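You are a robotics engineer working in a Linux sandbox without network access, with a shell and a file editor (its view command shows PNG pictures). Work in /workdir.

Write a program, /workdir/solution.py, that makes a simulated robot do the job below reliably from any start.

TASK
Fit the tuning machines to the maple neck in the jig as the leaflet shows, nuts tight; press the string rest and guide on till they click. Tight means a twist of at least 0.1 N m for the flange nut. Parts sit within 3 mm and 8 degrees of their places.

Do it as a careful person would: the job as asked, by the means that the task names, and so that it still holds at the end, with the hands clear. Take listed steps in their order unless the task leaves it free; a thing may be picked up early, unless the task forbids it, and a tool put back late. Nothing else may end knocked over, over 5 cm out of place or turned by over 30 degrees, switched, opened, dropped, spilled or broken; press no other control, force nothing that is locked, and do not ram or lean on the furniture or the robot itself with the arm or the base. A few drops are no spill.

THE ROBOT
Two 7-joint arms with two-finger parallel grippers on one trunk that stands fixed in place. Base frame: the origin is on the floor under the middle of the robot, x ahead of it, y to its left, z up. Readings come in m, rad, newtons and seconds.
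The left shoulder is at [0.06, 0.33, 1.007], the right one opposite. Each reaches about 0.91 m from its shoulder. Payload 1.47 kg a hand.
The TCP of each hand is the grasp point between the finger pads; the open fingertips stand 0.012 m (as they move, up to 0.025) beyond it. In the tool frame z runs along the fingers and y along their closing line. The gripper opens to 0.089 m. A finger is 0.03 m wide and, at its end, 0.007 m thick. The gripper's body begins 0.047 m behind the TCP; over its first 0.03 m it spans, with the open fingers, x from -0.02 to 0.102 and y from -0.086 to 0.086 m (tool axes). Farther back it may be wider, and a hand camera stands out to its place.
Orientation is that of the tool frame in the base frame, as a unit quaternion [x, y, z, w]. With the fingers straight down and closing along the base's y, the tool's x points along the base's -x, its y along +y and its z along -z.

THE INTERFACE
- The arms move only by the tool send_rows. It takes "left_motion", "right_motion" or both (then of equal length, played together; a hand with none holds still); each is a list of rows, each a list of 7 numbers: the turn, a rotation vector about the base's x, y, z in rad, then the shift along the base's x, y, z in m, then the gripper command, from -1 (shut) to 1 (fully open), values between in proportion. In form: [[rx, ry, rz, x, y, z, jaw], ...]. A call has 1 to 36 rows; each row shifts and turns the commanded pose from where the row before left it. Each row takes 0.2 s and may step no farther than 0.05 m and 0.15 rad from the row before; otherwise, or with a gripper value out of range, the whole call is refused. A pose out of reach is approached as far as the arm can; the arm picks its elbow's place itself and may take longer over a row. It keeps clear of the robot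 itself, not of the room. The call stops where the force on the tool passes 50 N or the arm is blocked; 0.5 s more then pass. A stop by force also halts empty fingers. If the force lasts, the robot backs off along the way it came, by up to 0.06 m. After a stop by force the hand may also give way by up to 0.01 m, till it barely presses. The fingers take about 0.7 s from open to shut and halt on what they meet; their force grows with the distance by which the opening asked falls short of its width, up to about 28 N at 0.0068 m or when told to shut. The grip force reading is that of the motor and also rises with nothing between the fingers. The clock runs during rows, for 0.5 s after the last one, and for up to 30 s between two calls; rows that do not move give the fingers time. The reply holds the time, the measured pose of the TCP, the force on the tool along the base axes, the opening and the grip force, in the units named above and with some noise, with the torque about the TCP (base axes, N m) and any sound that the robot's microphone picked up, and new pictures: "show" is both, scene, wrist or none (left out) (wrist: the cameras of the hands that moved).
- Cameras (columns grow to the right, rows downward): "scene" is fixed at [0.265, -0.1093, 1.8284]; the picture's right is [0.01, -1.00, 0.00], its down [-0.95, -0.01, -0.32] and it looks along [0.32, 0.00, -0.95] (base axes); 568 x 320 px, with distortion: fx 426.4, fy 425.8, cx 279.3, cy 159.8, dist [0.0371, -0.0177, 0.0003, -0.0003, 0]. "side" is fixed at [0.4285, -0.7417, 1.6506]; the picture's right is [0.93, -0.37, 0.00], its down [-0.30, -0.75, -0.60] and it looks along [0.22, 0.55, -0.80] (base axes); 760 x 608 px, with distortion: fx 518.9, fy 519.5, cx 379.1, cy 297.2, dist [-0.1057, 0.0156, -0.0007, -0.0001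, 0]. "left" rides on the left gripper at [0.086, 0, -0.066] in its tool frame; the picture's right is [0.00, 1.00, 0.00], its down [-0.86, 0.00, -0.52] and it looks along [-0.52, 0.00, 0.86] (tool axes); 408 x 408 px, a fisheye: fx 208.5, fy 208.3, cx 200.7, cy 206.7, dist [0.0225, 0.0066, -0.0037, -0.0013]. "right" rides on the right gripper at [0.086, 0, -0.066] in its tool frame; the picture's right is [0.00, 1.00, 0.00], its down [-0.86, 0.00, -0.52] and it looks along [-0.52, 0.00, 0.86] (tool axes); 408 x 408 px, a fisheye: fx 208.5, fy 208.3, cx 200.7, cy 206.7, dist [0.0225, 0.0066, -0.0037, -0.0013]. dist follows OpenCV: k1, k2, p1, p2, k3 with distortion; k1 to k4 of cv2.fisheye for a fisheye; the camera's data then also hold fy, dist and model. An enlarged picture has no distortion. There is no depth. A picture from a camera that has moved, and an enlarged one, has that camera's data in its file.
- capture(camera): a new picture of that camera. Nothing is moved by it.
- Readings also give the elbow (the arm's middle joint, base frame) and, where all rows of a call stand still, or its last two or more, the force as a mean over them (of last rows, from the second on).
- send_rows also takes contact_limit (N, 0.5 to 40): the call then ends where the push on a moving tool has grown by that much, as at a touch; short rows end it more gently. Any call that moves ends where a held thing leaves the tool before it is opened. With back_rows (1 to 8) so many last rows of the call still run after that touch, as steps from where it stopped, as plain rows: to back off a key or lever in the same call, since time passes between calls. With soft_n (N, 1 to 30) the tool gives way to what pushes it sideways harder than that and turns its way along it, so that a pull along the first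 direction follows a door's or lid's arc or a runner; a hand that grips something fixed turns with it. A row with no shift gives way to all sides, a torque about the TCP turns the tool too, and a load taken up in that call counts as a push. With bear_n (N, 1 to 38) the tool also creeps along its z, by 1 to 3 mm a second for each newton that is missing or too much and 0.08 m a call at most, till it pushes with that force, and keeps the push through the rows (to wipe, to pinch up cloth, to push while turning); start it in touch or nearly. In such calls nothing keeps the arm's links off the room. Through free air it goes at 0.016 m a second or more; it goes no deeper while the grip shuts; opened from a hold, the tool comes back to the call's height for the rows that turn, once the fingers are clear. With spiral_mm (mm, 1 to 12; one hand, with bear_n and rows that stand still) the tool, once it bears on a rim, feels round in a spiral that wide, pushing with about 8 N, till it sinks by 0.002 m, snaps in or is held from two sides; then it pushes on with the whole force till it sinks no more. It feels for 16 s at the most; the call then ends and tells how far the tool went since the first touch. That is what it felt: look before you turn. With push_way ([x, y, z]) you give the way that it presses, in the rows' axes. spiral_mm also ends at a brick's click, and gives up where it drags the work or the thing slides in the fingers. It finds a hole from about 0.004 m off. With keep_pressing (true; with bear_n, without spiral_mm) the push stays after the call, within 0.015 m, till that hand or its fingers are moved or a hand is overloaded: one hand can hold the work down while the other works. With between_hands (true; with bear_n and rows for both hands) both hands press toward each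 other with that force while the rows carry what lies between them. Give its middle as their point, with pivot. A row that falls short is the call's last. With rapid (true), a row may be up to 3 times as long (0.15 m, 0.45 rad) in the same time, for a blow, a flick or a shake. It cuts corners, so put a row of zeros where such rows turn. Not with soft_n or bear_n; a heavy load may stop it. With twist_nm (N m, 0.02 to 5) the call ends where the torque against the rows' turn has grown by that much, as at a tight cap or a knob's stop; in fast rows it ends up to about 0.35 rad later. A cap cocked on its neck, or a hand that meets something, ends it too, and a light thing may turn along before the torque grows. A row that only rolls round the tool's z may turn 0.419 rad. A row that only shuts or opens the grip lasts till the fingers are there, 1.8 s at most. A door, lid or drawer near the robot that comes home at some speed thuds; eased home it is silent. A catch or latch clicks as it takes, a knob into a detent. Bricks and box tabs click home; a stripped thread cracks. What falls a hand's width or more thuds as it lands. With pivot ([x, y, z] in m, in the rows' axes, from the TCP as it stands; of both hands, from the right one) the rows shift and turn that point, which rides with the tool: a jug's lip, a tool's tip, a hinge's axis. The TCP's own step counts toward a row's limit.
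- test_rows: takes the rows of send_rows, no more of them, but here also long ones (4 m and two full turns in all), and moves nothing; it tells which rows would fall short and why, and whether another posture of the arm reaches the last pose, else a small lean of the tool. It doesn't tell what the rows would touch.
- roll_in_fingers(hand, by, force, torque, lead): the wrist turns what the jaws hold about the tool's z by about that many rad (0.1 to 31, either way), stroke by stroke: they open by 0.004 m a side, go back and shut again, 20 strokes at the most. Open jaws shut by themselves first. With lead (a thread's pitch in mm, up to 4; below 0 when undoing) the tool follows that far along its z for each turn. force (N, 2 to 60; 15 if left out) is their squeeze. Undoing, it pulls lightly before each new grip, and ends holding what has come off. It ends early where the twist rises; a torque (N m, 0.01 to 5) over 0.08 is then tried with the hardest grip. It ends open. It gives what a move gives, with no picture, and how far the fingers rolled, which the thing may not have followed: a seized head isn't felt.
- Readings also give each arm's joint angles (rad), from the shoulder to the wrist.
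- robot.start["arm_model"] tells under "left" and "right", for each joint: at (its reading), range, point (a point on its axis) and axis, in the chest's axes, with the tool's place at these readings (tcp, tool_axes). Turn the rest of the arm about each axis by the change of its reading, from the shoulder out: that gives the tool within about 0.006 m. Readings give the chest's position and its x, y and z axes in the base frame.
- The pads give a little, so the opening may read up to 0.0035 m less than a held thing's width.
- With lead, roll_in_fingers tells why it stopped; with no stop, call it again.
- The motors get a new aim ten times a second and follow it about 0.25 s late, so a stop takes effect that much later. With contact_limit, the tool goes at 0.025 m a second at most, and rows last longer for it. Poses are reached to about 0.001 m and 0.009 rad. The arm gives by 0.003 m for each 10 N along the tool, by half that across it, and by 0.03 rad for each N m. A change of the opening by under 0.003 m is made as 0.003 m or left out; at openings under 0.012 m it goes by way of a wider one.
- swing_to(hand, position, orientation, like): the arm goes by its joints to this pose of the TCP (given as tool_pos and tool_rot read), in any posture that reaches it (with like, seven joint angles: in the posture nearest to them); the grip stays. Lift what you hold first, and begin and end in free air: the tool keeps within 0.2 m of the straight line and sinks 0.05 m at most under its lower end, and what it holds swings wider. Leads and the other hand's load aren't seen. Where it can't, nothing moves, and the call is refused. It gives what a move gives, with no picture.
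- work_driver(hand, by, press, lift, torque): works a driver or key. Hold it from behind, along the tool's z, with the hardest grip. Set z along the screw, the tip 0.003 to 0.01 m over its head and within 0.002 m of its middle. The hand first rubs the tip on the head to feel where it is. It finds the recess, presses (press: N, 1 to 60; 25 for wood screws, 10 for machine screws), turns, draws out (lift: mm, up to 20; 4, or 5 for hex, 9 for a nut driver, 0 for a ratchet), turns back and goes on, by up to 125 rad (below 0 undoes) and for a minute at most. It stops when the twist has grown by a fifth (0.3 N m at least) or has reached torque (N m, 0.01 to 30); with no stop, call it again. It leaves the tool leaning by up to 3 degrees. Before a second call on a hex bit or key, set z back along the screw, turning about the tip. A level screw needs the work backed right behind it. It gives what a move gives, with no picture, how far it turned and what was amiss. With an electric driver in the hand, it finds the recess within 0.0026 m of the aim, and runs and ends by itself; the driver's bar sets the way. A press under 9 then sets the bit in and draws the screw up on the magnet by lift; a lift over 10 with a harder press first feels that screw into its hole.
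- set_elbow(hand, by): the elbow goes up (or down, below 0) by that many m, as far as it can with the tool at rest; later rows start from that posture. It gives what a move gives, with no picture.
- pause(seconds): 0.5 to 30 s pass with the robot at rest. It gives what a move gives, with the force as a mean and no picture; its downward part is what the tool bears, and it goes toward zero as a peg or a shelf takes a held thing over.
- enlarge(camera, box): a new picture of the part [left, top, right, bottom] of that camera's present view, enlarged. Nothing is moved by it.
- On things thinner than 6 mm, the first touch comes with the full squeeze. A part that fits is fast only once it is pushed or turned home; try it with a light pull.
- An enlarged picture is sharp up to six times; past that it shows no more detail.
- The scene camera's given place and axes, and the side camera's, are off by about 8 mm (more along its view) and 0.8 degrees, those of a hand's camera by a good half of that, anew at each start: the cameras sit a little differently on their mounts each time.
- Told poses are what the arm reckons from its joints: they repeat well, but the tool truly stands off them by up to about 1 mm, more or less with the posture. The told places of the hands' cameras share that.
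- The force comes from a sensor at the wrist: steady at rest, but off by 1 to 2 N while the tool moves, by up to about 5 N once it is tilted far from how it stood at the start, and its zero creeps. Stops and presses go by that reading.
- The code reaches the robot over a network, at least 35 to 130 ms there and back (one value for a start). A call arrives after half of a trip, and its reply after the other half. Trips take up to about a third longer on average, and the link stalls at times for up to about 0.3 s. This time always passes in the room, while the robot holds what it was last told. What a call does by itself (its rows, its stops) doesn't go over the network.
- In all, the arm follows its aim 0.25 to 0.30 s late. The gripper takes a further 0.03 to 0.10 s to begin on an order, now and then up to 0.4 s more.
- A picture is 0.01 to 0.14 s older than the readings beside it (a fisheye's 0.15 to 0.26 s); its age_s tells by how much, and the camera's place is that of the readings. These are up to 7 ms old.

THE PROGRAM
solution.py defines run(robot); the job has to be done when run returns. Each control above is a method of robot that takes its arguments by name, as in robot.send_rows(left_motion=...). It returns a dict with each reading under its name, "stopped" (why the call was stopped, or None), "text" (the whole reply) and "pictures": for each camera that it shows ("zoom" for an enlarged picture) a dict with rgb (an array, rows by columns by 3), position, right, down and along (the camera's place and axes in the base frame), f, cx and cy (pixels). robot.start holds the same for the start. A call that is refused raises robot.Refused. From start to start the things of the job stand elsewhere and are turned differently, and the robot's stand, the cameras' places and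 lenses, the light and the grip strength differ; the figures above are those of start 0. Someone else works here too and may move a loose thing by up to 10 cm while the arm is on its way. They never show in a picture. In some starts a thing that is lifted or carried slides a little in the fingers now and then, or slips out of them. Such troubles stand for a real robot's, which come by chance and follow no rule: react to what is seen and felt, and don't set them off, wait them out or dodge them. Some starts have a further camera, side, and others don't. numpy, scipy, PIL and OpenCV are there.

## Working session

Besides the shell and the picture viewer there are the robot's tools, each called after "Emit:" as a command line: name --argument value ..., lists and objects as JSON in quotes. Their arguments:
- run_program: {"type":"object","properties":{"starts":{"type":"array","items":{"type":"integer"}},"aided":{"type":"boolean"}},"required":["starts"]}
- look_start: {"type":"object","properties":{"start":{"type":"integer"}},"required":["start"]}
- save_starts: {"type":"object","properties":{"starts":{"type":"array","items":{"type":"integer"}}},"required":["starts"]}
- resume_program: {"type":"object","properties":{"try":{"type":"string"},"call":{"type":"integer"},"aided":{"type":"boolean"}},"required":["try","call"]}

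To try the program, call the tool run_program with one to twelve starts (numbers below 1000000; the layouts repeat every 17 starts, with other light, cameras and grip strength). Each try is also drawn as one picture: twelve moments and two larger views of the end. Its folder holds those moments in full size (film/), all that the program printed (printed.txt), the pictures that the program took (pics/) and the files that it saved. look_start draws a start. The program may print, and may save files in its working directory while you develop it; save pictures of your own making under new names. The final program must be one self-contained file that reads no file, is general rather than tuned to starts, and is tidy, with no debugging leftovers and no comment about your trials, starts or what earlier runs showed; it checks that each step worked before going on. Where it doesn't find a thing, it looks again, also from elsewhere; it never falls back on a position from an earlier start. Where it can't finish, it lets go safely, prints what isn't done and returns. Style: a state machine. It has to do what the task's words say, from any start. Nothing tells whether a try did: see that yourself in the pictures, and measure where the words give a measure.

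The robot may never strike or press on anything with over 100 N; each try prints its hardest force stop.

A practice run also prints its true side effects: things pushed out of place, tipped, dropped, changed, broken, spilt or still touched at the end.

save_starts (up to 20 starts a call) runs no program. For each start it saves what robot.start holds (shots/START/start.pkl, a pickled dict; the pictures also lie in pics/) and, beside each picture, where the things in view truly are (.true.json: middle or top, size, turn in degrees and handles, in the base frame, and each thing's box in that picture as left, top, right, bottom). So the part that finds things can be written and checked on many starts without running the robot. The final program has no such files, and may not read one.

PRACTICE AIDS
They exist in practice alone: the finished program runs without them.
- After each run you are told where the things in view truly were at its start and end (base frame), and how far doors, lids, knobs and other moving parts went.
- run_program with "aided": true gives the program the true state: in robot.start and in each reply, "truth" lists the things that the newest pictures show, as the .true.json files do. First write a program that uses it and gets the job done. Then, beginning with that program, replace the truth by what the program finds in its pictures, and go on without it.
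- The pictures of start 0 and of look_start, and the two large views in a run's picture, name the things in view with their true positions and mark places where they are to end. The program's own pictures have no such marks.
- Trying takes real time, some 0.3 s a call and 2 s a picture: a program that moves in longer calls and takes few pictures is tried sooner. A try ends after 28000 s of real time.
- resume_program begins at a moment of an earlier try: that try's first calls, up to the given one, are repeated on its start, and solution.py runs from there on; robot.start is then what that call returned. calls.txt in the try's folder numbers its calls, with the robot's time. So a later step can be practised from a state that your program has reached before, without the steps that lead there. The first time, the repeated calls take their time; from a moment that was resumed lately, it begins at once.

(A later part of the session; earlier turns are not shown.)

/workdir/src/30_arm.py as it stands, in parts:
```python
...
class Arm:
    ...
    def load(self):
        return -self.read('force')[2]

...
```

View /tmp/m.png

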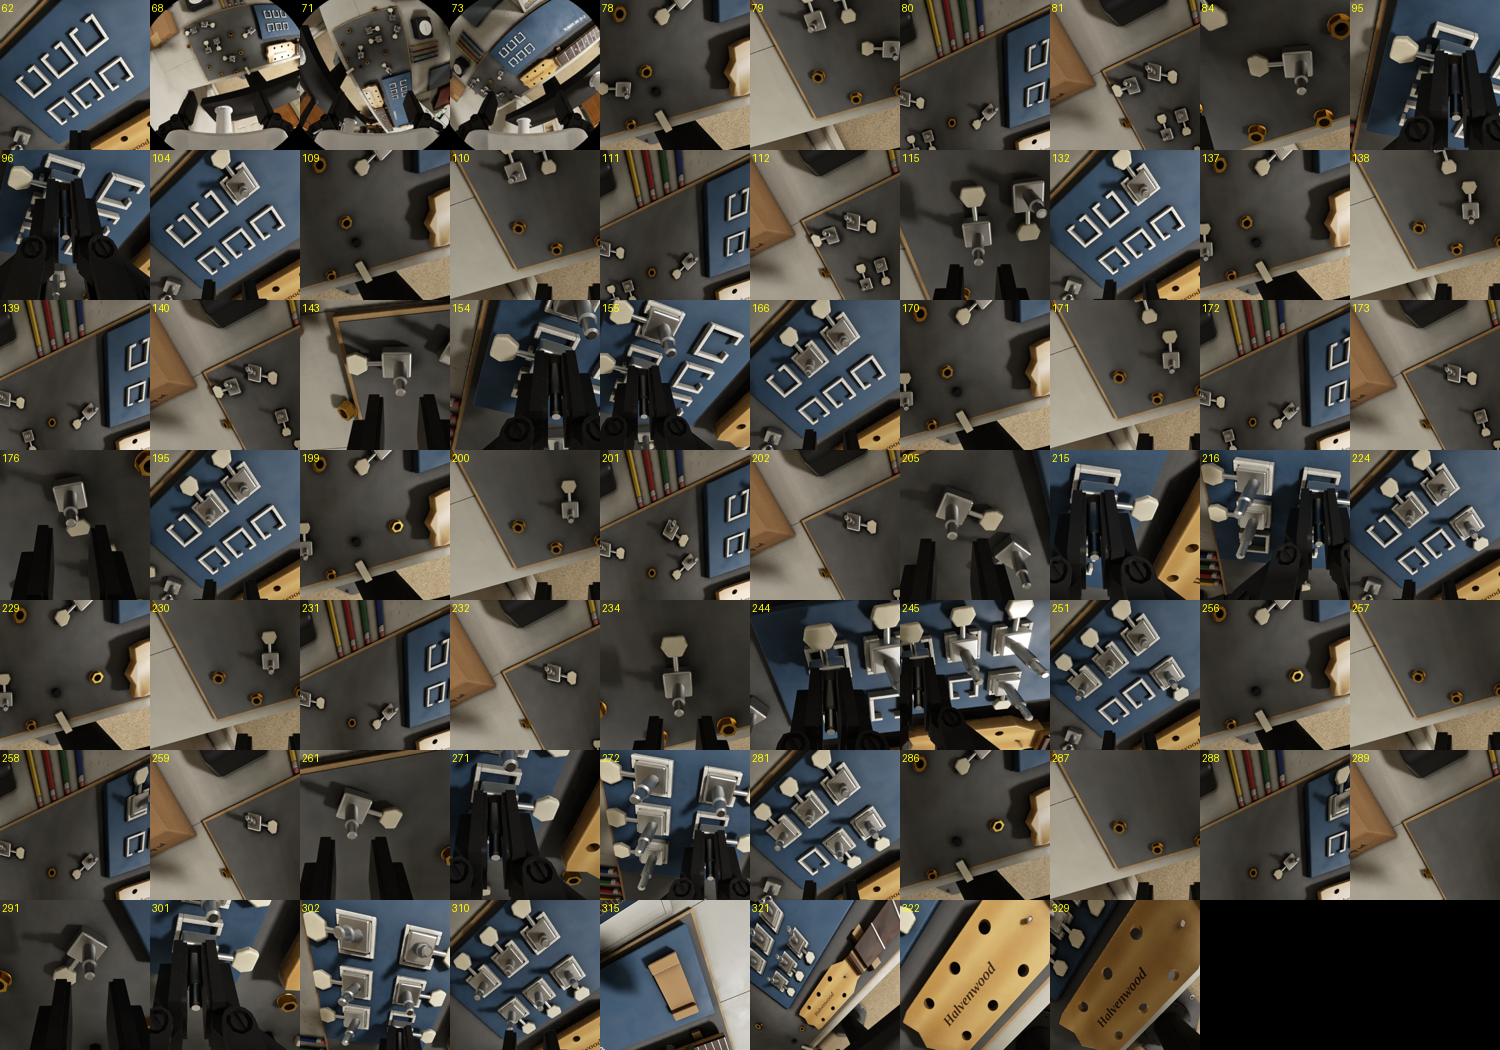

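Emit:
run_program --starts '[213,216,217,219,220,230,233,234,236,237,221,232]' --aided false

```text
start 213: the program ran to its end; ended at 2235 s after 1226 calls; force stops 0; side effects: none; picture: runs/054_start213/film.png
truly, at the start (base frame, m): tuning machine middle [0.689, 0.322, 0.781], turned -8.0 degrees; tuning machine middle [0.725, 0.255, 0.781], turned -56.0 degrees; tuning machine middle [0.702, 0.189, 0.781], turned -87.0 degrees; tuning machine middle [0.632, 0.304, 0.781], turned -94.0 degrees; tuning machine middle [0.626, 0.242, 0.781], turned 10.0 degrees; tuning machine middle [0.758, 0.136, 0.781], turned -76.0 degrees; maple neck middle [0.537, -0.223, 0.784], turned -90.0 degrees; flange nut middle [0.474, 0.298, 0.759], turned -86.0 degrees; flange nut middle [0.551, 0.322, 0.763], turned -101.0 degrees; flange nut middle [0.563, 0.248, 0.763], turned -56.0 degrees; flange nut middle [0.587, 0.199, 0.763], turned 62.0 degrees; flange nut middle [0.517, 0.274, 0.763], turned -22.0 degrees; flange nut middle [0.5, 0.195, 0.763], turned 28.0 degrees; bone string rest middle [0.54, 0.138, 0.765], turned -90.0 degrees; string guide middle [0.632, 0.116, 0.765], turned -63.0 degrees; neck kit board middle [0.615, -0.09, 0.76], turned -90.0 degrees
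truly, at the end (base frame, m): tuning machine middle [0.71, -0.031, 0.796], turned -92.0 degrees; tuning machine middle [0.71, 0.049, 0.796], turned -93.0 degrees; tuning machine middle [0.71, 0.009, 0.796], turned -93.0 degrees; tuning machine middle [0.632, -0.03, 0.796], turned 89.0 degrees; tuning machine middle [0.632, 0.01, 0.796], turned 87.0 degrees; tuning machine middle [0.632, 0.05, 0.796], turned 87.0 degrees; maple neck middle [0.67, -0.223, 0.799], turned -90.0 degrees; flange nut middle [0.647, 0.049, 0.804], turned -138.0 degrees; flange nut middle [0.695, 0.049, 0.804], turned -136.0 degrees; flange nut middle [0.647, -0.03, 0.804], turned -79.0 degrees; flange nut middle [0.695, 0.01, 0.804], turned 72.0 degrees; flange nut middle [0.647, 0.009, 0.804], turned -79.0 degrees; flange nut middle [0.695, -0.03, 0.804], turned 75.0 degrees; bone string rest middle [0.67, -0.088, 0.812], turned -89.0 degrees; string guide middle [0.67, -0.057, 0.806], turned -144.0 degrees; neck jig middle [0.67, -0.221, 0.776], turned -90.0 degrees
seat_tuner: the left arm was stopped on its way
take_nut: the nut is not where it seemed to be
take_guide: the string guide is not where it seemed to be
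take_guide: the string guide is not where it seemed to be
Done

start 216: the program ran to its end; ended at 2412 s after 1250 calls; force stops 0; side effects: none; picture: runs/054_start216/film.png
truly, at the start (base frame, m): tuning machine middle [0.602, 0.326, 0.781], turned -84.0 degrees; tuning machine middle [0.602, 0.255, 0.781], turned -98.0 degrees; tuning machine middle [0.618, 0.202, 0.781], turned -132.0 degrees; tuning machine middle [0.532, 0.304, 0.781], turned -94.0 degrees; tuning machine middle [0.532, 0.239, 0.781], turned -81.0 degrees; tuning machine middle [0.395, 0.133, 0.781], turned 79.0 degrees; maple neck middle [0.437, -0.223, 0.784], turned -90.0 degrees; flange nut middle [0.371, 0.273, 0.758], turned 45.0 degrees; flange nut middle [0.476, 0.204, 0.763], turned -102.0 degrees; flange nut middle [0.459, 0.299, 0.763], turned -149.0 degrees; flange nut middle [0.417, 0.32, 0.763], turned -39.0 degrees; flange nut middle [0.417, 0.274, 0.763], turned -22.0 degrees; flange nut middle [0.438, 0.211, 0.763], turned 90.0 degrees; bone string rest middle [0.53, 0.118, 0.762], turned 70.0 degrees; string guide middle [0.554, 0.162, 0.765], turned -64.0 degrees; neck kit board middle [0.515, -0.09, 0.76], turned -90.0 degrees
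truly, at the end (base frame, m): tuning machine middle [0.531, 0.011, 0.796], turned 87.0 degrees; tuning machine middle [0.609, -0.031, 0.796], turned -93.0 degrees; tuning machine middle [0.609, 0.009, 0.796], turned -93.0 degrees; tuning machine middle [0.531, -0.029, 0.796], turned 87.0 degrees; tuning machine middle [0.609, 0.049, 0.796], turned -93.0 degrees; tuning machine middle [0.531, 0.051, 0.796], turned 87.0 degrees; maple neck middle [0.571, -0.223, 0.799], turned -90.0 degrees; flange nut middle [0.546, 0.05, 0.804], turned -21.0 degrees; flange nut middle [0.594, 0.01, 0.804], turned -135.0 degrees; flange nut middle [0.546, 0.01, 0.804], turned 163.0 degrees; flange nut middle [0.546, -0.03, 0.804], turned -74.0 degrees; flange nut middle [0.594, 0.05, 0.804], turned -81.0 degrees; flange nut middle [0.594, -0.03, 0.804], turned 39.0 degrees; bone string rest middle [0.571, -0.088, 0.812], turned 91.0 degrees; string guide middle [0.571, -0.057, 0.806], turned -123.0 degrees; neck jig middle [0.57, -0.22, 0.776], turned -90.0 degrees
Done

start 217: the program ran to its end; ended at 2192 s after 1142 calls; force stops 0; side effects: none; picture: runs/054_start217/film.png
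truly, at the start (base frame, m): tuning machine middle [0.62, 0.269, 0.781], turned 119.0 degrees; tuning machine middle [0.602, 0.205, 0.781], turned -98.0 degrees; tuning machine middle [0.598, 0.155, 0.781], turned 69.0 degrees; tuning machine middle [0.541, 0.266, 0.781], turned 171.0 degrees; tuning machine middle [0.468, 0.156, 0.781], turned 82.0 degrees; tuning machine middle [0.532, 0.117, 0.781], turned -96.0 degrees; maple neck middle [0.437, -0.273, 0.784], turned -90.0 degrees; flange nut middle [0.37, 0.269, 0.754], turned 151.0 degrees; flange nut middle [0.478, 0.275, 0.763], turned -61.0 degrees; flange nut middle [0.48, 0.218, 0.763], turned 86.0 degrees; flange nut middle [0.518, 0.179, 0.763], turned -28.0 degrees; flange nut middle [0.417, 0.224, 0.763], turned -22.0 degrees; flange nut middle [0.421, 0.273, 0.763], turned -118.0 degrees; bone string rest middle [0.531, 0.076, 0.762], turned 52.0 degrees; string guide middle [0.486, 0.096, 0.765], turned 132.0 degrees; neck kit board middle [0.515, -0.14, 0.76], turned -90.0 degrees
truly, at the end (base frame, m): tuning machine middle [0.531, 0.001, 0.796], turned 87.0 degrees; tuning machine middle [0.609, -0.08, 0.796], turned -92.0 degrees; tuning machine middle [0.531, -0.039, 0.796], turned 87.0 degrees; tuning machine middle [0.531, -0.079, 0.796], turned 88.0 degrees; tuning machine middle [0.609, 0.0, 0.796], turned -93.0 degrees; tuning machine middle [0.609, -0.04, 0.796], turned -92.0 degrees; maple neck middle [0.57, -0.273, 0.799], turned -90.0 degrees; flange nut middle [0.546, 0.0, 0.804], turned 133.0 degrees; flange nut middle [0.546, -0.08, 0.804], turned -89.0 degrees; flange nut middle [0.594, -0.04, 0.804], turned 41.0 degrees; flange nut middle [0.594, -0.08, 0.804], turned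 -78.0 degrees; flange nut middle [0.546, -0.04, 0.804], turned -75.0 degrees; flange nut middle [0.594, 0.0, 0.804], turned -110.0 degrees; bone string rest middle [0.57, -0.138, 0.812], turned 90.0 degrees; string guide middle [0.57, -0.107, 0.806], turned 72.0 degrees; neck jig middle [0.57, -0.27, 0.776], turned -90.0 degrees
seat_tuner: the left arm was stopped on its way
seat_tuner: the tuner has slipped out of the fingers
take_neck: the neck has slipped out of the fingers
Done

start 219: the program ran to its end; ended at 2116 s after 1108 calls; force stops 0; side effects: none; picture: runs/054_start219/film.png
truly, at the start (base frame, m): tuning machine middle [0.702, 0.326, 0.781], turned -84.0 degrees; tuning machine middle [0.702, 0.255, 0.781], turned -98.0 degrees; tuning machine middle [0.702, 0.189, 0.781], turned -87.0 degrees; tuning machine middle [0.632, 0.304, 0.781], turned -94.0 degrees; tuning machine middle [0.632, 0.239, 0.781], turned -81.0 degrees; tuning machine middle [0.648, 0.143, 0.781], turned -83.0 degrees; maple neck middle [0.537, -0.223, 0.784], turned -90.0 degrees; flange nut middle [0.494, 0.38, 0.754], turned -47.0 degrees; flange nut middle [0.573, 0.19, 0.763], turned 51.0 degrees; flange nut middle [0.568, 0.279, 0.763], turned -42.0 degrees; flange nut middle [0.502, 0.216, 0.763], turned 55.0 degrees; flange nut middle [0.517, 0.274, 0.763], turned -22.0 degrees; flange nut middle [0.571, 0.243, 0.763], turned 179.0 degrees; bone string rest middle [0.729, 0.128, 0.762], turned -93.0 degrees; string guide middle [0.554, 0.11, 0.765], turned -1.0 degrees; neck kit board middle [0.615, -0.09, 0.76], turned -90.0 degrees
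truly, at the end (base frame, m): tuning machine middle [0.709, 0.049, 0.796], turned -93.0 degrees; tuning machine middle [0.709, 0.009, 0.796], turned -92.0 degrees; tuning machine middle [0.709, -0.031, 0.796], turned -93.0 degrees; tuning machine middle [0.631, -0.029, 0.796], turned 87.0 degrees; tuning machine middle [0.631, 0.011, 0.796], turned 87.0 degrees; tuning machine middle [0.631, 0.05, 0.796], turned 88.0 degrees; maple neck middle [0.671, -0.223, 0.799], turned -90.0 degrees; flange nut middle [0.646, 0.05, 0.804], turned 162.0 degrees; flange nut middle [0.694, 0.01, 0.804], turned 75.0 degrees; flange nut middle [0.694, -0.03, 0.804], turned -44.0 degrees; flange nut middle [0.646, -0.03, 0.804], turned 44.0 degrees; flange nut middle [0.646, 0.01, 0.804], turned -75.0 degrees; flange nut middle [0.694, 0.05, 0.804], turned 165.0 degrees; bone string rest middle [0.671, -0.088, 0.812], turned 91.0 degrees; string guide middle [0.671, -0.057, 0.806], turned 28.0 degrees; neck jig middle [0.67, -0.22, 0.776], turned -90.0 degrees
take_nut: the nut is not between the fingers
Done

start 220: the program ran to its end; ended at 1843 s after 971 calls; force stops 0; side effects: none; picture: runs/054_start220/film.png
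truly, at the start (base frame, m): tuning machine middle [0.665, 0.386, 0.781], turned 13.0 degrees; tuning machine middle [0.65, 0.333, 0.781], turned -93.0 degrees; tuning machine middle [0.652, 0.24, 0.781], turned -87.0 degrees; tuning machine middle [0.582, 0.354, 0.781], turned -94.0 degrees; tuning machine middle [0.582, 0.289, 0.781], turned -81.0 degrees; tuning machine middle [0.582, 0.217, 0.781], turned -96.0 degrees; maple neck middle [0.487, -0.173, 0.784], turned -90.0 degrees; flange nut middle [0.477, 0.416, 0.763], turned 103.0 degrees; flange nut middle [0.513, 0.344, 0.763], turned -73.0 degrees; flange nut middle [0.471, 0.313, 0.763], turned 84.0 degrees; flange nut middle [0.521, 0.26, 0.763], turned 33.0 degrees; flange nut middle [0.518, 0.384, 0.763], turned 161.0 degrees; flange nut middle [0.467, 0.278, 0.763], turned -5.0 degrees; bone string rest middle [0.49, 0.188, 0.765], turned -90.0 degrees; string guide middle [0.551, 0.168, 0.765], turned 154.0 degrees; neck kit board middle [0.565, -0.04, 0.76], turned -90.0 degrees
truly, at the end (base frame, m): tuning machine middle [0.58, 0.06, 0.796], turned 87.0 degrees; tuning machine middle [0.658, 0.059, 0.796], turned -92.0 degrees; tuning machine middle [0.658, 0.019, 0.796], turned -92.0 degrees; tuning machine middle [0.58, 0.02, 0.796], turned 87.0 degrees; tuning machine middle [0.58, 0.1, 0.796], turned 88.0 degrees; tuning machine middle [0.658, 0.099, 0.796], turned -93.0 degrees; maple neck middle [0.619, -0.173, 0.799], turned -90.0 degrees; flange nut middle [0.595, 0.1, 0.804], turned 14.0 degrees; flange nut middle [0.595, 0.06, 0.804], turned -132.0 degrees; flange nut middle [0.643, 0.1, 0.804], turned 59.0 degrees; flange nut middle [0.643, 0.02, 0.804], turned -18.0 degrees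; flange nut middle [0.643, 0.06, 0.804], turned 74.0 degrees; flange nut middle [0.595, 0.02, 0.804], turned -46.0 degrees; bone string rest middle [0.619, -0.038, 0.812], turned -89.0 degrees; string guide middle [0.619, -0.007, 0.806], turned 139.0 degrees; neck jig middle [0.62, -0.17, 0.776], turned -90.0 degrees
Done

start 230: the program ran to its end; ended at 2027 s after 1093 calls; force stops 0; side effects: none; picture: runs/054_start230/film.png
truly, at the start (base frame, m): tuning machine middle [0.689, 0.322, 0.781], turned -8.0 degrees; tuning machine middle [0.725, 0.255, 0.781], turned -56.0 degrees; tuning machine middle [0.702, 0.189, 0.781], turned -87.0 degrees; tuning machine middle [0.632, 0.304, 0.781], turned -94.0 degrees; tuning machine middle [0.626, 0.242, 0.781], turned 10.0 degrees; tuning machine middle [0.758, 0.136, 0.781], turned -76.0 degrees; maple neck middle [0.537, -0.223, 0.784], turned -90.0 degrees; flange nut middle [0.474, 0.298, 0.759], turned -86.0 degrees; flange nut middle [0.551, 0.322, 0.763], turned -101.0 degrees; flange nut middle [0.563, 0.248, 0.763], turned -56.0 degrees; flange nut middle [0.587, 0.199, 0.763], turned 62.0 degrees; flange nut middle [0.517, 0.274, 0.763], turned -22.0 degrees; flange nut middle [0.5, 0.195, 0.763], turned 28.0 degrees; bone string rest middle [0.54, 0.138, 0.765], turned -90.0 degrees; neck kit board middle [0.615, -0.09, 0.76], turned -90.0 degrees; neck jig middle [0.67, -0.22, 0.776], turned -90.0 degrees
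truly, at the end (base frame, m): tuning machine middle [0.708, 0.009, 0.796], turned -92.0 degrees; tuning machine middle [0.708, 0.049, 0.796], turned -92.0 degrees; tuning machine middle [0.708, -0.031, 0.796], turned -92.0 degrees; tuning machine middle [0.63, 0.01, 0.796], turned 87.0 degrees; tuning machine middle [0.63, -0.03, 0.796], turned 88.0 degrees; tuning machine middle [0.63, 0.05, 0.796], turned 87.0 degrees; maple neck middle [0.67, -0.223, 0.799], turned -90.0 degrees; flange nut middle [0.645, 0.05, 0.804], turned -138.0 degrees; flange nut middle [0.693, 0.05, 0.804], turned -137.0 degrees; flange nut middle [0.645, 0.01, 0.804], turned -76.0 degrees; flange nut middle [0.693, 0.01, 0.804], turned 72.0 degrees; flange nut middle [0.645, -0.03, 0.804], turned -77.0 degrees; flange nut middle [0.693, -0.03, 0.804], turned 13.0 degrees; bone string rest middle [0.669, -0.088, 0.812], turned -90.0 degrees; string guide middle [0.669, -0.057, 0.806], turned 119.0 degrees; neck jig middle [0.669, -0.22, 0.776], turned -90.0 degrees
take_rest: the string rest is not between the fingers
take_guide: the string guide is not where it seemed to be
Done

start 233: the program ran to its end; ended at 2055 s after 1091 calls; force stops 0; side effects: none; picture: runs/054_start233/film.png
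truly, at the start (base frame, m): tuning machine middle [0.602, 0.326, 0.781], turned -84.0 degrees; tuning machine middle [0.602, 0.255, 0.781], turned -98.0 degrees; tuning machine middle [0.618, 0.202, 0.781], turned -132.0 degrees; tuning machine middle [0.532, 0.304, 0.781], turned -94.0 degrees; tuning machine middle [0.532, 0.239, 0.781], turned -81.0 degrees; tuning machine middle [0.395, 0.133, 0.781], turned 79.0 degrees; maple neck middle [0.437, -0.223, 0.784], turned -90.0 degrees; flange nut middle [0.371, 0.273, 0.758], turned 45.0 degrees; flange nut middle [0.476, 0.204, 0.763], turned -102.0 degrees; flange nut middle [0.459, 0.299, 0.763], turned -149.0 degrees; flange nut middle [0.417, 0.32, 0.763], turned -39.0 degrees; flange nut middle [0.417, 0.274, 0.763], turned -22.0 degrees; flange nut middle [0.438, 0.211, 0.763], turned 90.0 degrees; bone string rest middle [0.53, 0.118, 0.762], turned 70.0 degrees; string guide middle [0.554, 0.162, 0.765], turned -64.0 degrees; neck kit board middle [0.515, -0.09, 0.76], turned -90.0 degrees
truly, at the end (base frame, m): tuning machine middle [0.532, 0.05, 0.796], turned 88.0 degrees; tuning machine middle [0.61, -0.031, 0.796], turned -93.0 degrees; tuning machine middle [0.61, 0.009, 0.796], turned -93.0 degrees; tuning machine middle [0.532, 0.01, 0.796], turned 87.0 degrees; tuning machine middle [0.61, 0.049, 0.796], turned -93.0 degrees; tuning machine middle [0.532, -0.03, 0.796], turned 87.0 degrees; maple neck middle [0.571, -0.224, 0.799], turned -90.0 degrees; flange nut middle [0.547, 0.05, 0.804], turned -14.0 degrees; flange nut middle [0.595, 0.01, 0.804], turned -137.0 degrees; flange nut middle [0.547, -0.03, 0.804], turned 165.0 degrees; flange nut middle [0.595, 0.05, 0.804], turned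 -81.0 degrees; flange nut middle [0.547, 0.01, 0.804], turned -78.0 degrees; flange nut middle [0.595, -0.03, 0.804], turned 41.0 degrees; bone string rest middle [0.571, -0.089, 0.812], turned 90.0 degrees; string guide middle [0.571, -0.058, 0.806], turned 177.0 degrees; neck jig middle [0.57, -0.22, 0.776], turned -90.0 degrees
Done

start 234: the program ran to its end; ended at 1997 s after 1036 calls; force stops 0; side effects: none; picture: runs/054_start234/film.png
truly, at the start (base frame, m): tuning machine middle [0.62, 0.269, 0.781], turned 119.0 degrees; tuning machine middle [0.602, 0.205, 0.781], turned -98.0 degrees; tuning machine middle [0.598, 0.155, 0.781], turned 69.0 degrees; tuning machine middle [0.541, 0.266, 0.781], turned 171.0 degrees; tuning machine middle [0.468, 0.156, 0.781], turned 82.0 degrees; tuning machine middle [0.532, 0.117, 0.781], turned -96.0 degrees; maple neck middle [0.437, -0.273, 0.784], turned -90.0 degrees; flange nut middle [0.37, 0.269, 0.754], turned 151.0 degrees; flange nut middle [0.478, 0.275, 0.763], turned -61.0 degrees; flange nut middle [0.48, 0.218, 0.763], turned 86.0 degrees; flange nut middle [0.518, 0.179, 0.763], turned -28.0 degrees; flange nut middle [0.417, 0.224, 0.763], turned -22.0 degrees; flange nut middle [0.421, 0.273, 0.763], turned -118.0 degrees; bone string rest middle [0.531, 0.076, 0.762], turned 52.0 degrees; string guide middle [0.486, 0.096, 0.765], turned 132.0 degrees; neck kit board middle [0.515, -0.14, 0.76], turned -90.0 degrees
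truly, at the end (base frame, m): tuning machine middle [0.531, 0.0, 0.796], turned 87.0 degrees; tuning machine middle [0.609, -0.081, 0.796], turned -93.0 degrees; tuning machine middle [0.609, -0.001, 0.796], turned -91.0 degrees; tuning machine middle [0.531, -0.08, 0.796], turned 87.0 degrees; tuning machine middle [0.531, -0.04, 0.796], turned 87.0 degrees; tuning machine middle [0.609, -0.041, 0.796], turned -93.0 degrees; maple neck middle [0.571, -0.273, 0.799], turned -90.0 degrees; flange nut middle [0.546, 0.0, 0.804], turned 132.0 degrees; flange nut middle [0.546, -0.08, 0.804], turned -92.0 degrees; flange nut middle [0.594, -0.04, 0.804], turned 42.0 degrees; flange nut middle [0.594, -0.08, 0.804], turned -77.0 degrees; flange nut middle [0.546, -0.04, 0.804], turned -82.0 degrees; flange nut middle [0.594, 0.0, 0.804], turned -134.0 degrees; bone string rest middle [0.571, -0.138, 0.812], turned 90.0 degrees; string guide middle [0.571, -0.107, 0.806], turned 90.0 degrees; neck jig middle [0.57, -0.27, 0.776], turned -90.0 degrees
Done

start 236: the program ran to its end; ended at 2175 s after 1146 calls; force stops 0; side effects: none; picture: runs/054_start236/film.png
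truly, at the start (base frame, m): tuning machine middle [0.702, 0.327, 0.781], turned -84.0 degrees; tuning machine middle [0.702, 0.255, 0.781], turned -98.0 degrees; tuning machine middle [0.702, 0.19, 0.781], turned -87.0 degrees; tuning machine middle [0.632, 0.304, 0.781], turned -94.0 degrees; tuning machine middle [0.632, 0.239, 0.781], turned -81.0 degrees; tuning machine middle [0.648, 0.144, 0.781], turned -83.0 degrees; maple neck middle [0.537, -0.223, 0.784], turned -90.0 degrees; flange nut middle [0.494, 0.38, 0.754], turned -47.0 degrees; flange nut middle [0.573, 0.19, 0.763], turned 51.0 degrees; flange nut middle [0.568, 0.279, 0.763], turned -42.0 degrees; flange nut middle [0.502, 0.216, 0.763], turned 55.0 degrees; flange nut middle [0.517, 0.274, 0.763], turned -22.0 degrees; flange nut middle [0.571, 0.243, 0.763], turned 179.0 degrees; bone string rest middle [0.729, 0.128, 0.762], turned -93.0 degrees; neck kit board middle [0.615, -0.09, 0.76], turned -90.0 degrees; neck jig middle [0.67, -0.22, 0.776], turned -90.0 degrees
truly, at the end (base frame, m): tuning machine middle [0.631, 0.011, 0.796], turned 87.0 degrees; tuning machine middle [0.709, 0.01, 0.796], turned -93.0 degrees; tuning machine middle [0.709, -0.03, 0.796], turned -93.0 degrees; tuning machine middle [0.631, -0.029, 0.796], turned 87.0 degrees; tuning machine middle [0.709, 0.05, 0.796], turned -93.0 degrees; tuning machine middle [0.631, 0.051, 0.796], turned 88.0 degrees; maple neck middle [0.671, -0.223, 0.799], turned -90.0 degrees; flange nut middle [0.646, 0.05, 0.804], turned -167.0 degrees; flange nut middle [0.694, 0.01, 0.804], turned 71.0 degrees; flange nut middle [0.694, -0.03, 0.804], turned -44.0 degrees; flange nut middle [0.646, -0.03, 0.804], turned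 41.0 degrees; flange nut middle [0.646, 0.01, 0.804], turned -78.0 degrees; flange nut middle [0.694, 0.05, 0.804], turned 165.0 degrees; bone string rest middle [0.671, -0.089, 0.812], turned 89.0 degrees; string guide middle [0.671, -0.057, 0.806], turned 29.0 degrees; neck jig middle [0.67, -0.22, 0.776], turned -90.0 degrees
take_rest: the string rest is not between the fingers
Done

start 237: the program ran to its end; ended at 2122 s after 1062 calls; force stops 0; side effects: none; picture: runs/054_start237/film.png
truly, at the start (base frame, m): tuning machine middle [0.665, 0.386, 0.781], turned 13.0 degrees; tuning machine middle [0.65, 0.333, 0.781], turned -93.0 degrees; tuning machine middle [0.652, 0.24, 0.781], turned -87.0 degrees; tuning machine middle [0.582, 0.354, 0.781], turned -94.0 degrees; tuning machine middle [0.582, 0.289, 0.781], turned -81.0 degrees; tuning machine middle [0.582, 0.217, 0.781], turned -96.0 degrees; maple neck middle [0.487, -0.173, 0.784], turned -90.0 degrees; flange nut middle [0.477, 0.416, 0.763], turned 103.0 degrees; flange nut middle [0.513, 0.344, 0.763], turned -73.0 degrees; flange nut middle [0.471, 0.313, 0.763], turned 84.0 degrees; flange nut middle [0.521, 0.26, 0.763], turned 33.0 degrees; flange nut middle [0.518, 0.384, 0.763], turned 161.0 degrees; flange nut middle [0.467, 0.278, 0.763], turned -5.0 degrees; bone string rest middle [0.49, 0.188, 0.765], turned -90.0 degrees; string guide middle [0.551, 0.168, 0.765], turned 154.0 degrees; neck kit board middle [0.565, -0.04, 0.76], turned -90.0 degrees
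truly, at the end (base frame, m): tuning machine middle [0.58, 0.061, 0.796], turned 87.0 degrees; tuning machine middle [0.658, 0.059, 0.796], turned -92.0 degrees; tuning machine middle [0.658, 0.019, 0.796], turned -92.0 degrees; tuning machine middle [0.58, 0.021, 0.796], turned 88.0 degrees; tuning machine middle [0.58, 0.101, 0.796], turned 89.0 degrees; tuning machine middle [0.658, 0.1, 0.796], turned -92.0 degrees; maple neck middle [0.62, -0.173, 0.799], turned -90.0 degrees; flange nut middle [0.595, 0.1, 0.804], turned 13.0 degrees; flange nut middle [0.595, 0.02, 0.804], turned -134.0 degrees; flange nut middle [0.643, 0.06, 0.804], turned 43.0 degrees; flange nut middle [0.643, 0.02, 0.804], turned -16.0 degrees; flange nut middle [0.643, 0.1, 0.804], turned 70.0 degrees; flange nut middle [0.595, 0.06, 0.804], turned -50.0 degrees; bone string rest middle [0.62, -0.038, 0.812], turned -90.0 degrees; string guide middle [0.62, -0.007, 0.806], turned 139.0 degrees; neck jig middle [0.619, -0.17, 0.776], turned -90.0 degrees
seat_tuner: the tuner does not go into its nest
take_nut: the nut is not between the fingers
Done

start 221: the program ran to its end; ended at 2729 s after 1522 calls; force stops 0; side effects: none; picture: runs/054_start221/film.png
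truly, at the start (base frame, m): tuning machine middle [0.752, 0.276, 0.781], turned -84.0 degrees; tuning machine middle [0.752, 0.205, 0.781], turned -98.0 degrees; tuning machine middle [0.752, 0.139, 0.781], turned -87.0 degrees; tuning machine middle [0.669, 0.271, 0.781], turned -165.0 degrees; tuning machine middle [0.682, 0.189, 0.781], turned -81.0 degrees; tuning machine middle [0.666, 0.127, 0.781], turned 145.0 degrees; maple neck middle [0.587, -0.273, 0.784], turned -90.0 degrees; flange nut middle [0.613, 0.29, 0.763], turned -90.0 degrees; flange nut middle [0.613, 0.244, 0.763], turned -73.0 degrees; flange nut middle [0.613, 0.198, 0.763], turned -56.0 degrees; flange nut middle [0.567, 0.27, 0.763], turned -39.0 degrees; flange nut middle [0.554, 0.227, 0.763], turned 79.0 degrees; flange nut middle [0.587, 0.153, 0.763], turned -38.0 degrees; bone string rest middle [0.531, 0.172, 0.762], turned 152.0 degrees; string guide middle [0.596, 0.111, 0.765], turned -173.0 degrees; neck kit board middle [0.665, -0.14, 0.76], turned -90.0 degrees
truly, at the end (base frame, m): tuning machine middle [0.682, -0.04, 0.796], turned 87.0 degrees; tuning machine middle [0.76, -0.082, 0.796], turned -93.0 degrees; tuning machine middle [0.76, -0.042, 0.796], turned -93.0 degrees; tuning machine middle [0.683, 0.0, 0.796], turned 87.0 degrees; tuning machine middle [0.761, -0.002, 0.796], turned -93.0 degrees; tuning machine middle [0.682, -0.08, 0.796], turned 87.0 degrees; maple neck middle [0.721, -0.275, 0.799], turned -90.0 degrees; flange nut middle [0.697, -0.081, 0.804], turned -167.0 degrees; flange nut middle [0.697, -0.041, 0.804], turned -136.0 degrees; flange nut middle [0.745, -0.041, 0.804], turned -54.0 degrees; flange nut middle [0.746, -0.001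, 0.804], turned -34.0 degrees; flange nut middle [0.745, -0.081, 0.804], turned 62.0 degrees; flange nut middle [0.698, -0.001, 0.804], turned -44.0 degrees; bone string rest middle [0.722, -0.14, 0.812], turned 90.0 degrees; string guide middle [0.722, -0.109, 0.806], turned -158.0 degrees
seat_tuner: the tuner does not go into its nest
Done

start 232: the program ran to its end; ended at 2356 s after 1188 calls; force stops 0; side effects: none; picture: runs/054_start232/film.png
truly, at the start (base frame, m): tuning machine middle [0.652, 0.326, 0.781], turned -84.0 degrees; tuning machine middle [0.665, 0.271, 0.781], turned -171.0 degrees; tuning machine middle [0.652, 0.19, 0.781], turned -87.0 degrees; tuning machine middle [0.596, 0.328, 0.781], turned 1.0 degrees; tuning machine middle [0.553, 0.299, 0.781], turned -12.0 degrees; tuning machine middle [0.582, 0.167, 0.781], turned -96.0 degrees; maple neck middle [0.487, -0.223, 0.784], turned -90.0 degrees; flange nut middle [0.71, 0.337, 0.754], turned 169.0 degrees; flange nut middle [0.599, 0.258, 0.763], turned 171.0 degrees; flange nut middle [0.513, 0.248, 0.763], turned -56.0 degrees; flange nut middle [0.467, 0.32, 0.763], turned -39.0 degrees; flange nut middle [0.467, 0.274, 0.763], turned -22.0 degrees; flange nut middle [0.498, 0.212, 0.763], turned 175.0 degrees; bone string rest middle [0.453, 0.146, 0.762], turned 1.0 degrees; string guide middle [0.65, 0.128, 0.765], turned -120.0 degrees; neck kit board middle [0.565, -0.09, 0.76], turned -90.0 degrees
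truly, at the end (base frame, m): tuning machine middle [0.582, 0.05, 0.796], turned 88.0 degrees; tuning machine middle [0.582, -0.03, 0.796], turned 87.0 degrees; tuning machine middle [0.66, -0.031, 0.796], turned -92.0 degrees; tuning machine middle [0.66, 0.049, 0.796], turned -92.0 degrees; tuning machine middle [0.582, 0.01, 0.796], turned 87.0 degrees; tuning machine middle [0.66, 0.009, 0.796], turned -92.0 degrees; maple neck middle [0.621, -0.223, 0.799], turned -90.0 degrees; flange nut middle [0.597, 0.049, 0.804], turned 133.0 degrees; flange nut middle [0.645, 0.01, 0.804], turned 107.0 degrees; flange nut middle [0.597, -0.031, 0.804], turned 41.0 degrees; flange nut middle [0.645, -0.03, 0.804], turned -81.0 degrees; flange nut middle [0.597, 0.009, 0.804], turned -78.0 degrees; flange nut middle [0.645, 0.049, 0.804], turned 163.0 degrees; bone string rest middle [0.621, -0.088, 0.812], turned 90.0 degrees; string guide middle [0.621, -0.057, 0.806], turned -120.0 degrees; neck jig middle [0.621, -0.221, 0.776], turned -90.0 degrees
Done
```

```bash
cd /workdir; python3 - <<'E'
import json,glob
f=sorted(glob.glob('shots/6/pics/*.true.json')+glob.glob('shots/6/*.true.json'))
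print(f)
d=json.load(open(f[0])); d=d if isinstance(d,list) else d.get('things',d)
for t in d:
    if 'rest' in str(t.get('name','')) : print(t)
E
ls pics | head -30; ls runs | grep -E "^00[0-9]" | head; for r in 054_start220 054_start233; do ls runs/$r/pics/*.png | sed 's/.*\///' | sort -n | tail -14 | tr '\n' ' '; echo; done
```

```text
['shots/6/pics/000_left.true.json', 'shots/6/pics/000_right.true.json', 'shots/6/pics/000_scene.true.json', 'shots/6/pics/000_side.true.json']
{'name': 'bone string rest', 'centre': [0.54, 0.188, 0.765], 'size': [0.006, 0.042, 0.012], 'yaw': -90.0, 'tilt': 0, 'foot_top_z': [0.759, 0.77], 'box': [140, 207, 146, 224]}
a.png
all_scene.png
d0.png
d1.png
d2-22.png
d28.png
d3.png
d4.png
d5.png
m.png
002_start0
003_start6
004_start0
005_start5
006_start5
007_start5
008_start5
009_start5
959_left.png 963_zoom.png 964_zoom.png 965_zoom.png 966_zoom.png 968_zoom.png 973_zoom.png 989_zoom.png 1006_zoom.png 1007_zoom.png 1008_zoom.png 1009_zoom.png 1011_zoom.png 1020_zoom.png 
1011_zoom.png 1042_zoom.png 1076_zoom.png 1077_zoom.png 1078_zoom.png 1079_zoom.png 1081_zoom.png 1113_zoom.png 1129_zoom.png 1130_zoom.png 1131_zoom.png 1132_zoom.png 1134_zoom.png 1144_zoom.png 
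```

```bash
cd /workdir && cmp solution.py final_v1.py && echo SAME && python -m py_compile solution.py && wc -l solution.py && ls runs | tail -30 && ls runs/054_start220/pics | tail -30 && grep -n "open(\|truth\|pickle\|imwrite\|np.load\|np.save" solution.py
```

```text
SAME
2173 solution.py
050_start180
050_start181
050_start184
050_start185
051_start180
052_start170
053_start204
053_start205
053_start206
053_start207
053_start208
053_start209
053_start210
053_start211
053_start212
053_start214
053_start215
053_start218
054_start213
054_start216
054_start217
054_start219
054_start220
054_start221
054_start230
054_start232
054_start233
054_start234
054_start236
054_start237
557_zoom.json
557_zoom.png
636_zoom.json
636_zoom.png
715_zoom.json
715_zoom.png
794_zoom.json
794_zoom.png
869_zoom.json
869_zoom.png
955_left.json
955_left.png
957_left.json
957_left.png
959_left.json
959_left.png
963_zoom.json
963_zoom.png
964_zoom.json
964_zoom.png
965_zoom.json
965_zoom.png
966_zoom.json
966_zoom.png
968_zoom.json
968_zoom.png
973_zoom.json
973_zoom.png
989_zoom.json
989_zoom.png
```

View /workdir/runs/054_start220/pics/973_zoom.png

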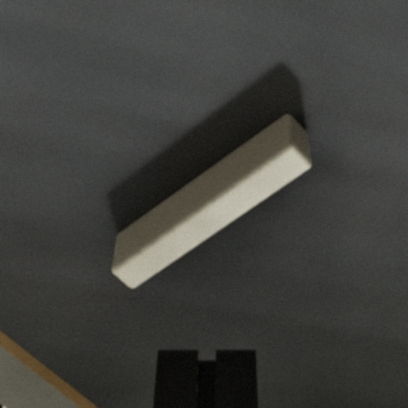

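View /workdir/runs/054_start233/pics/1011_zoom.png

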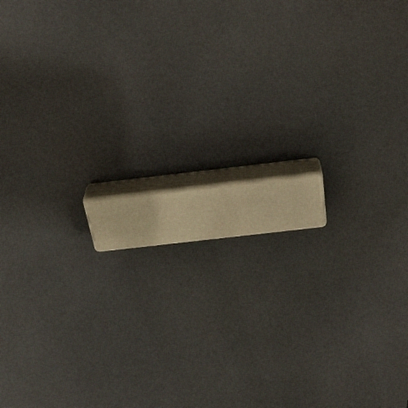

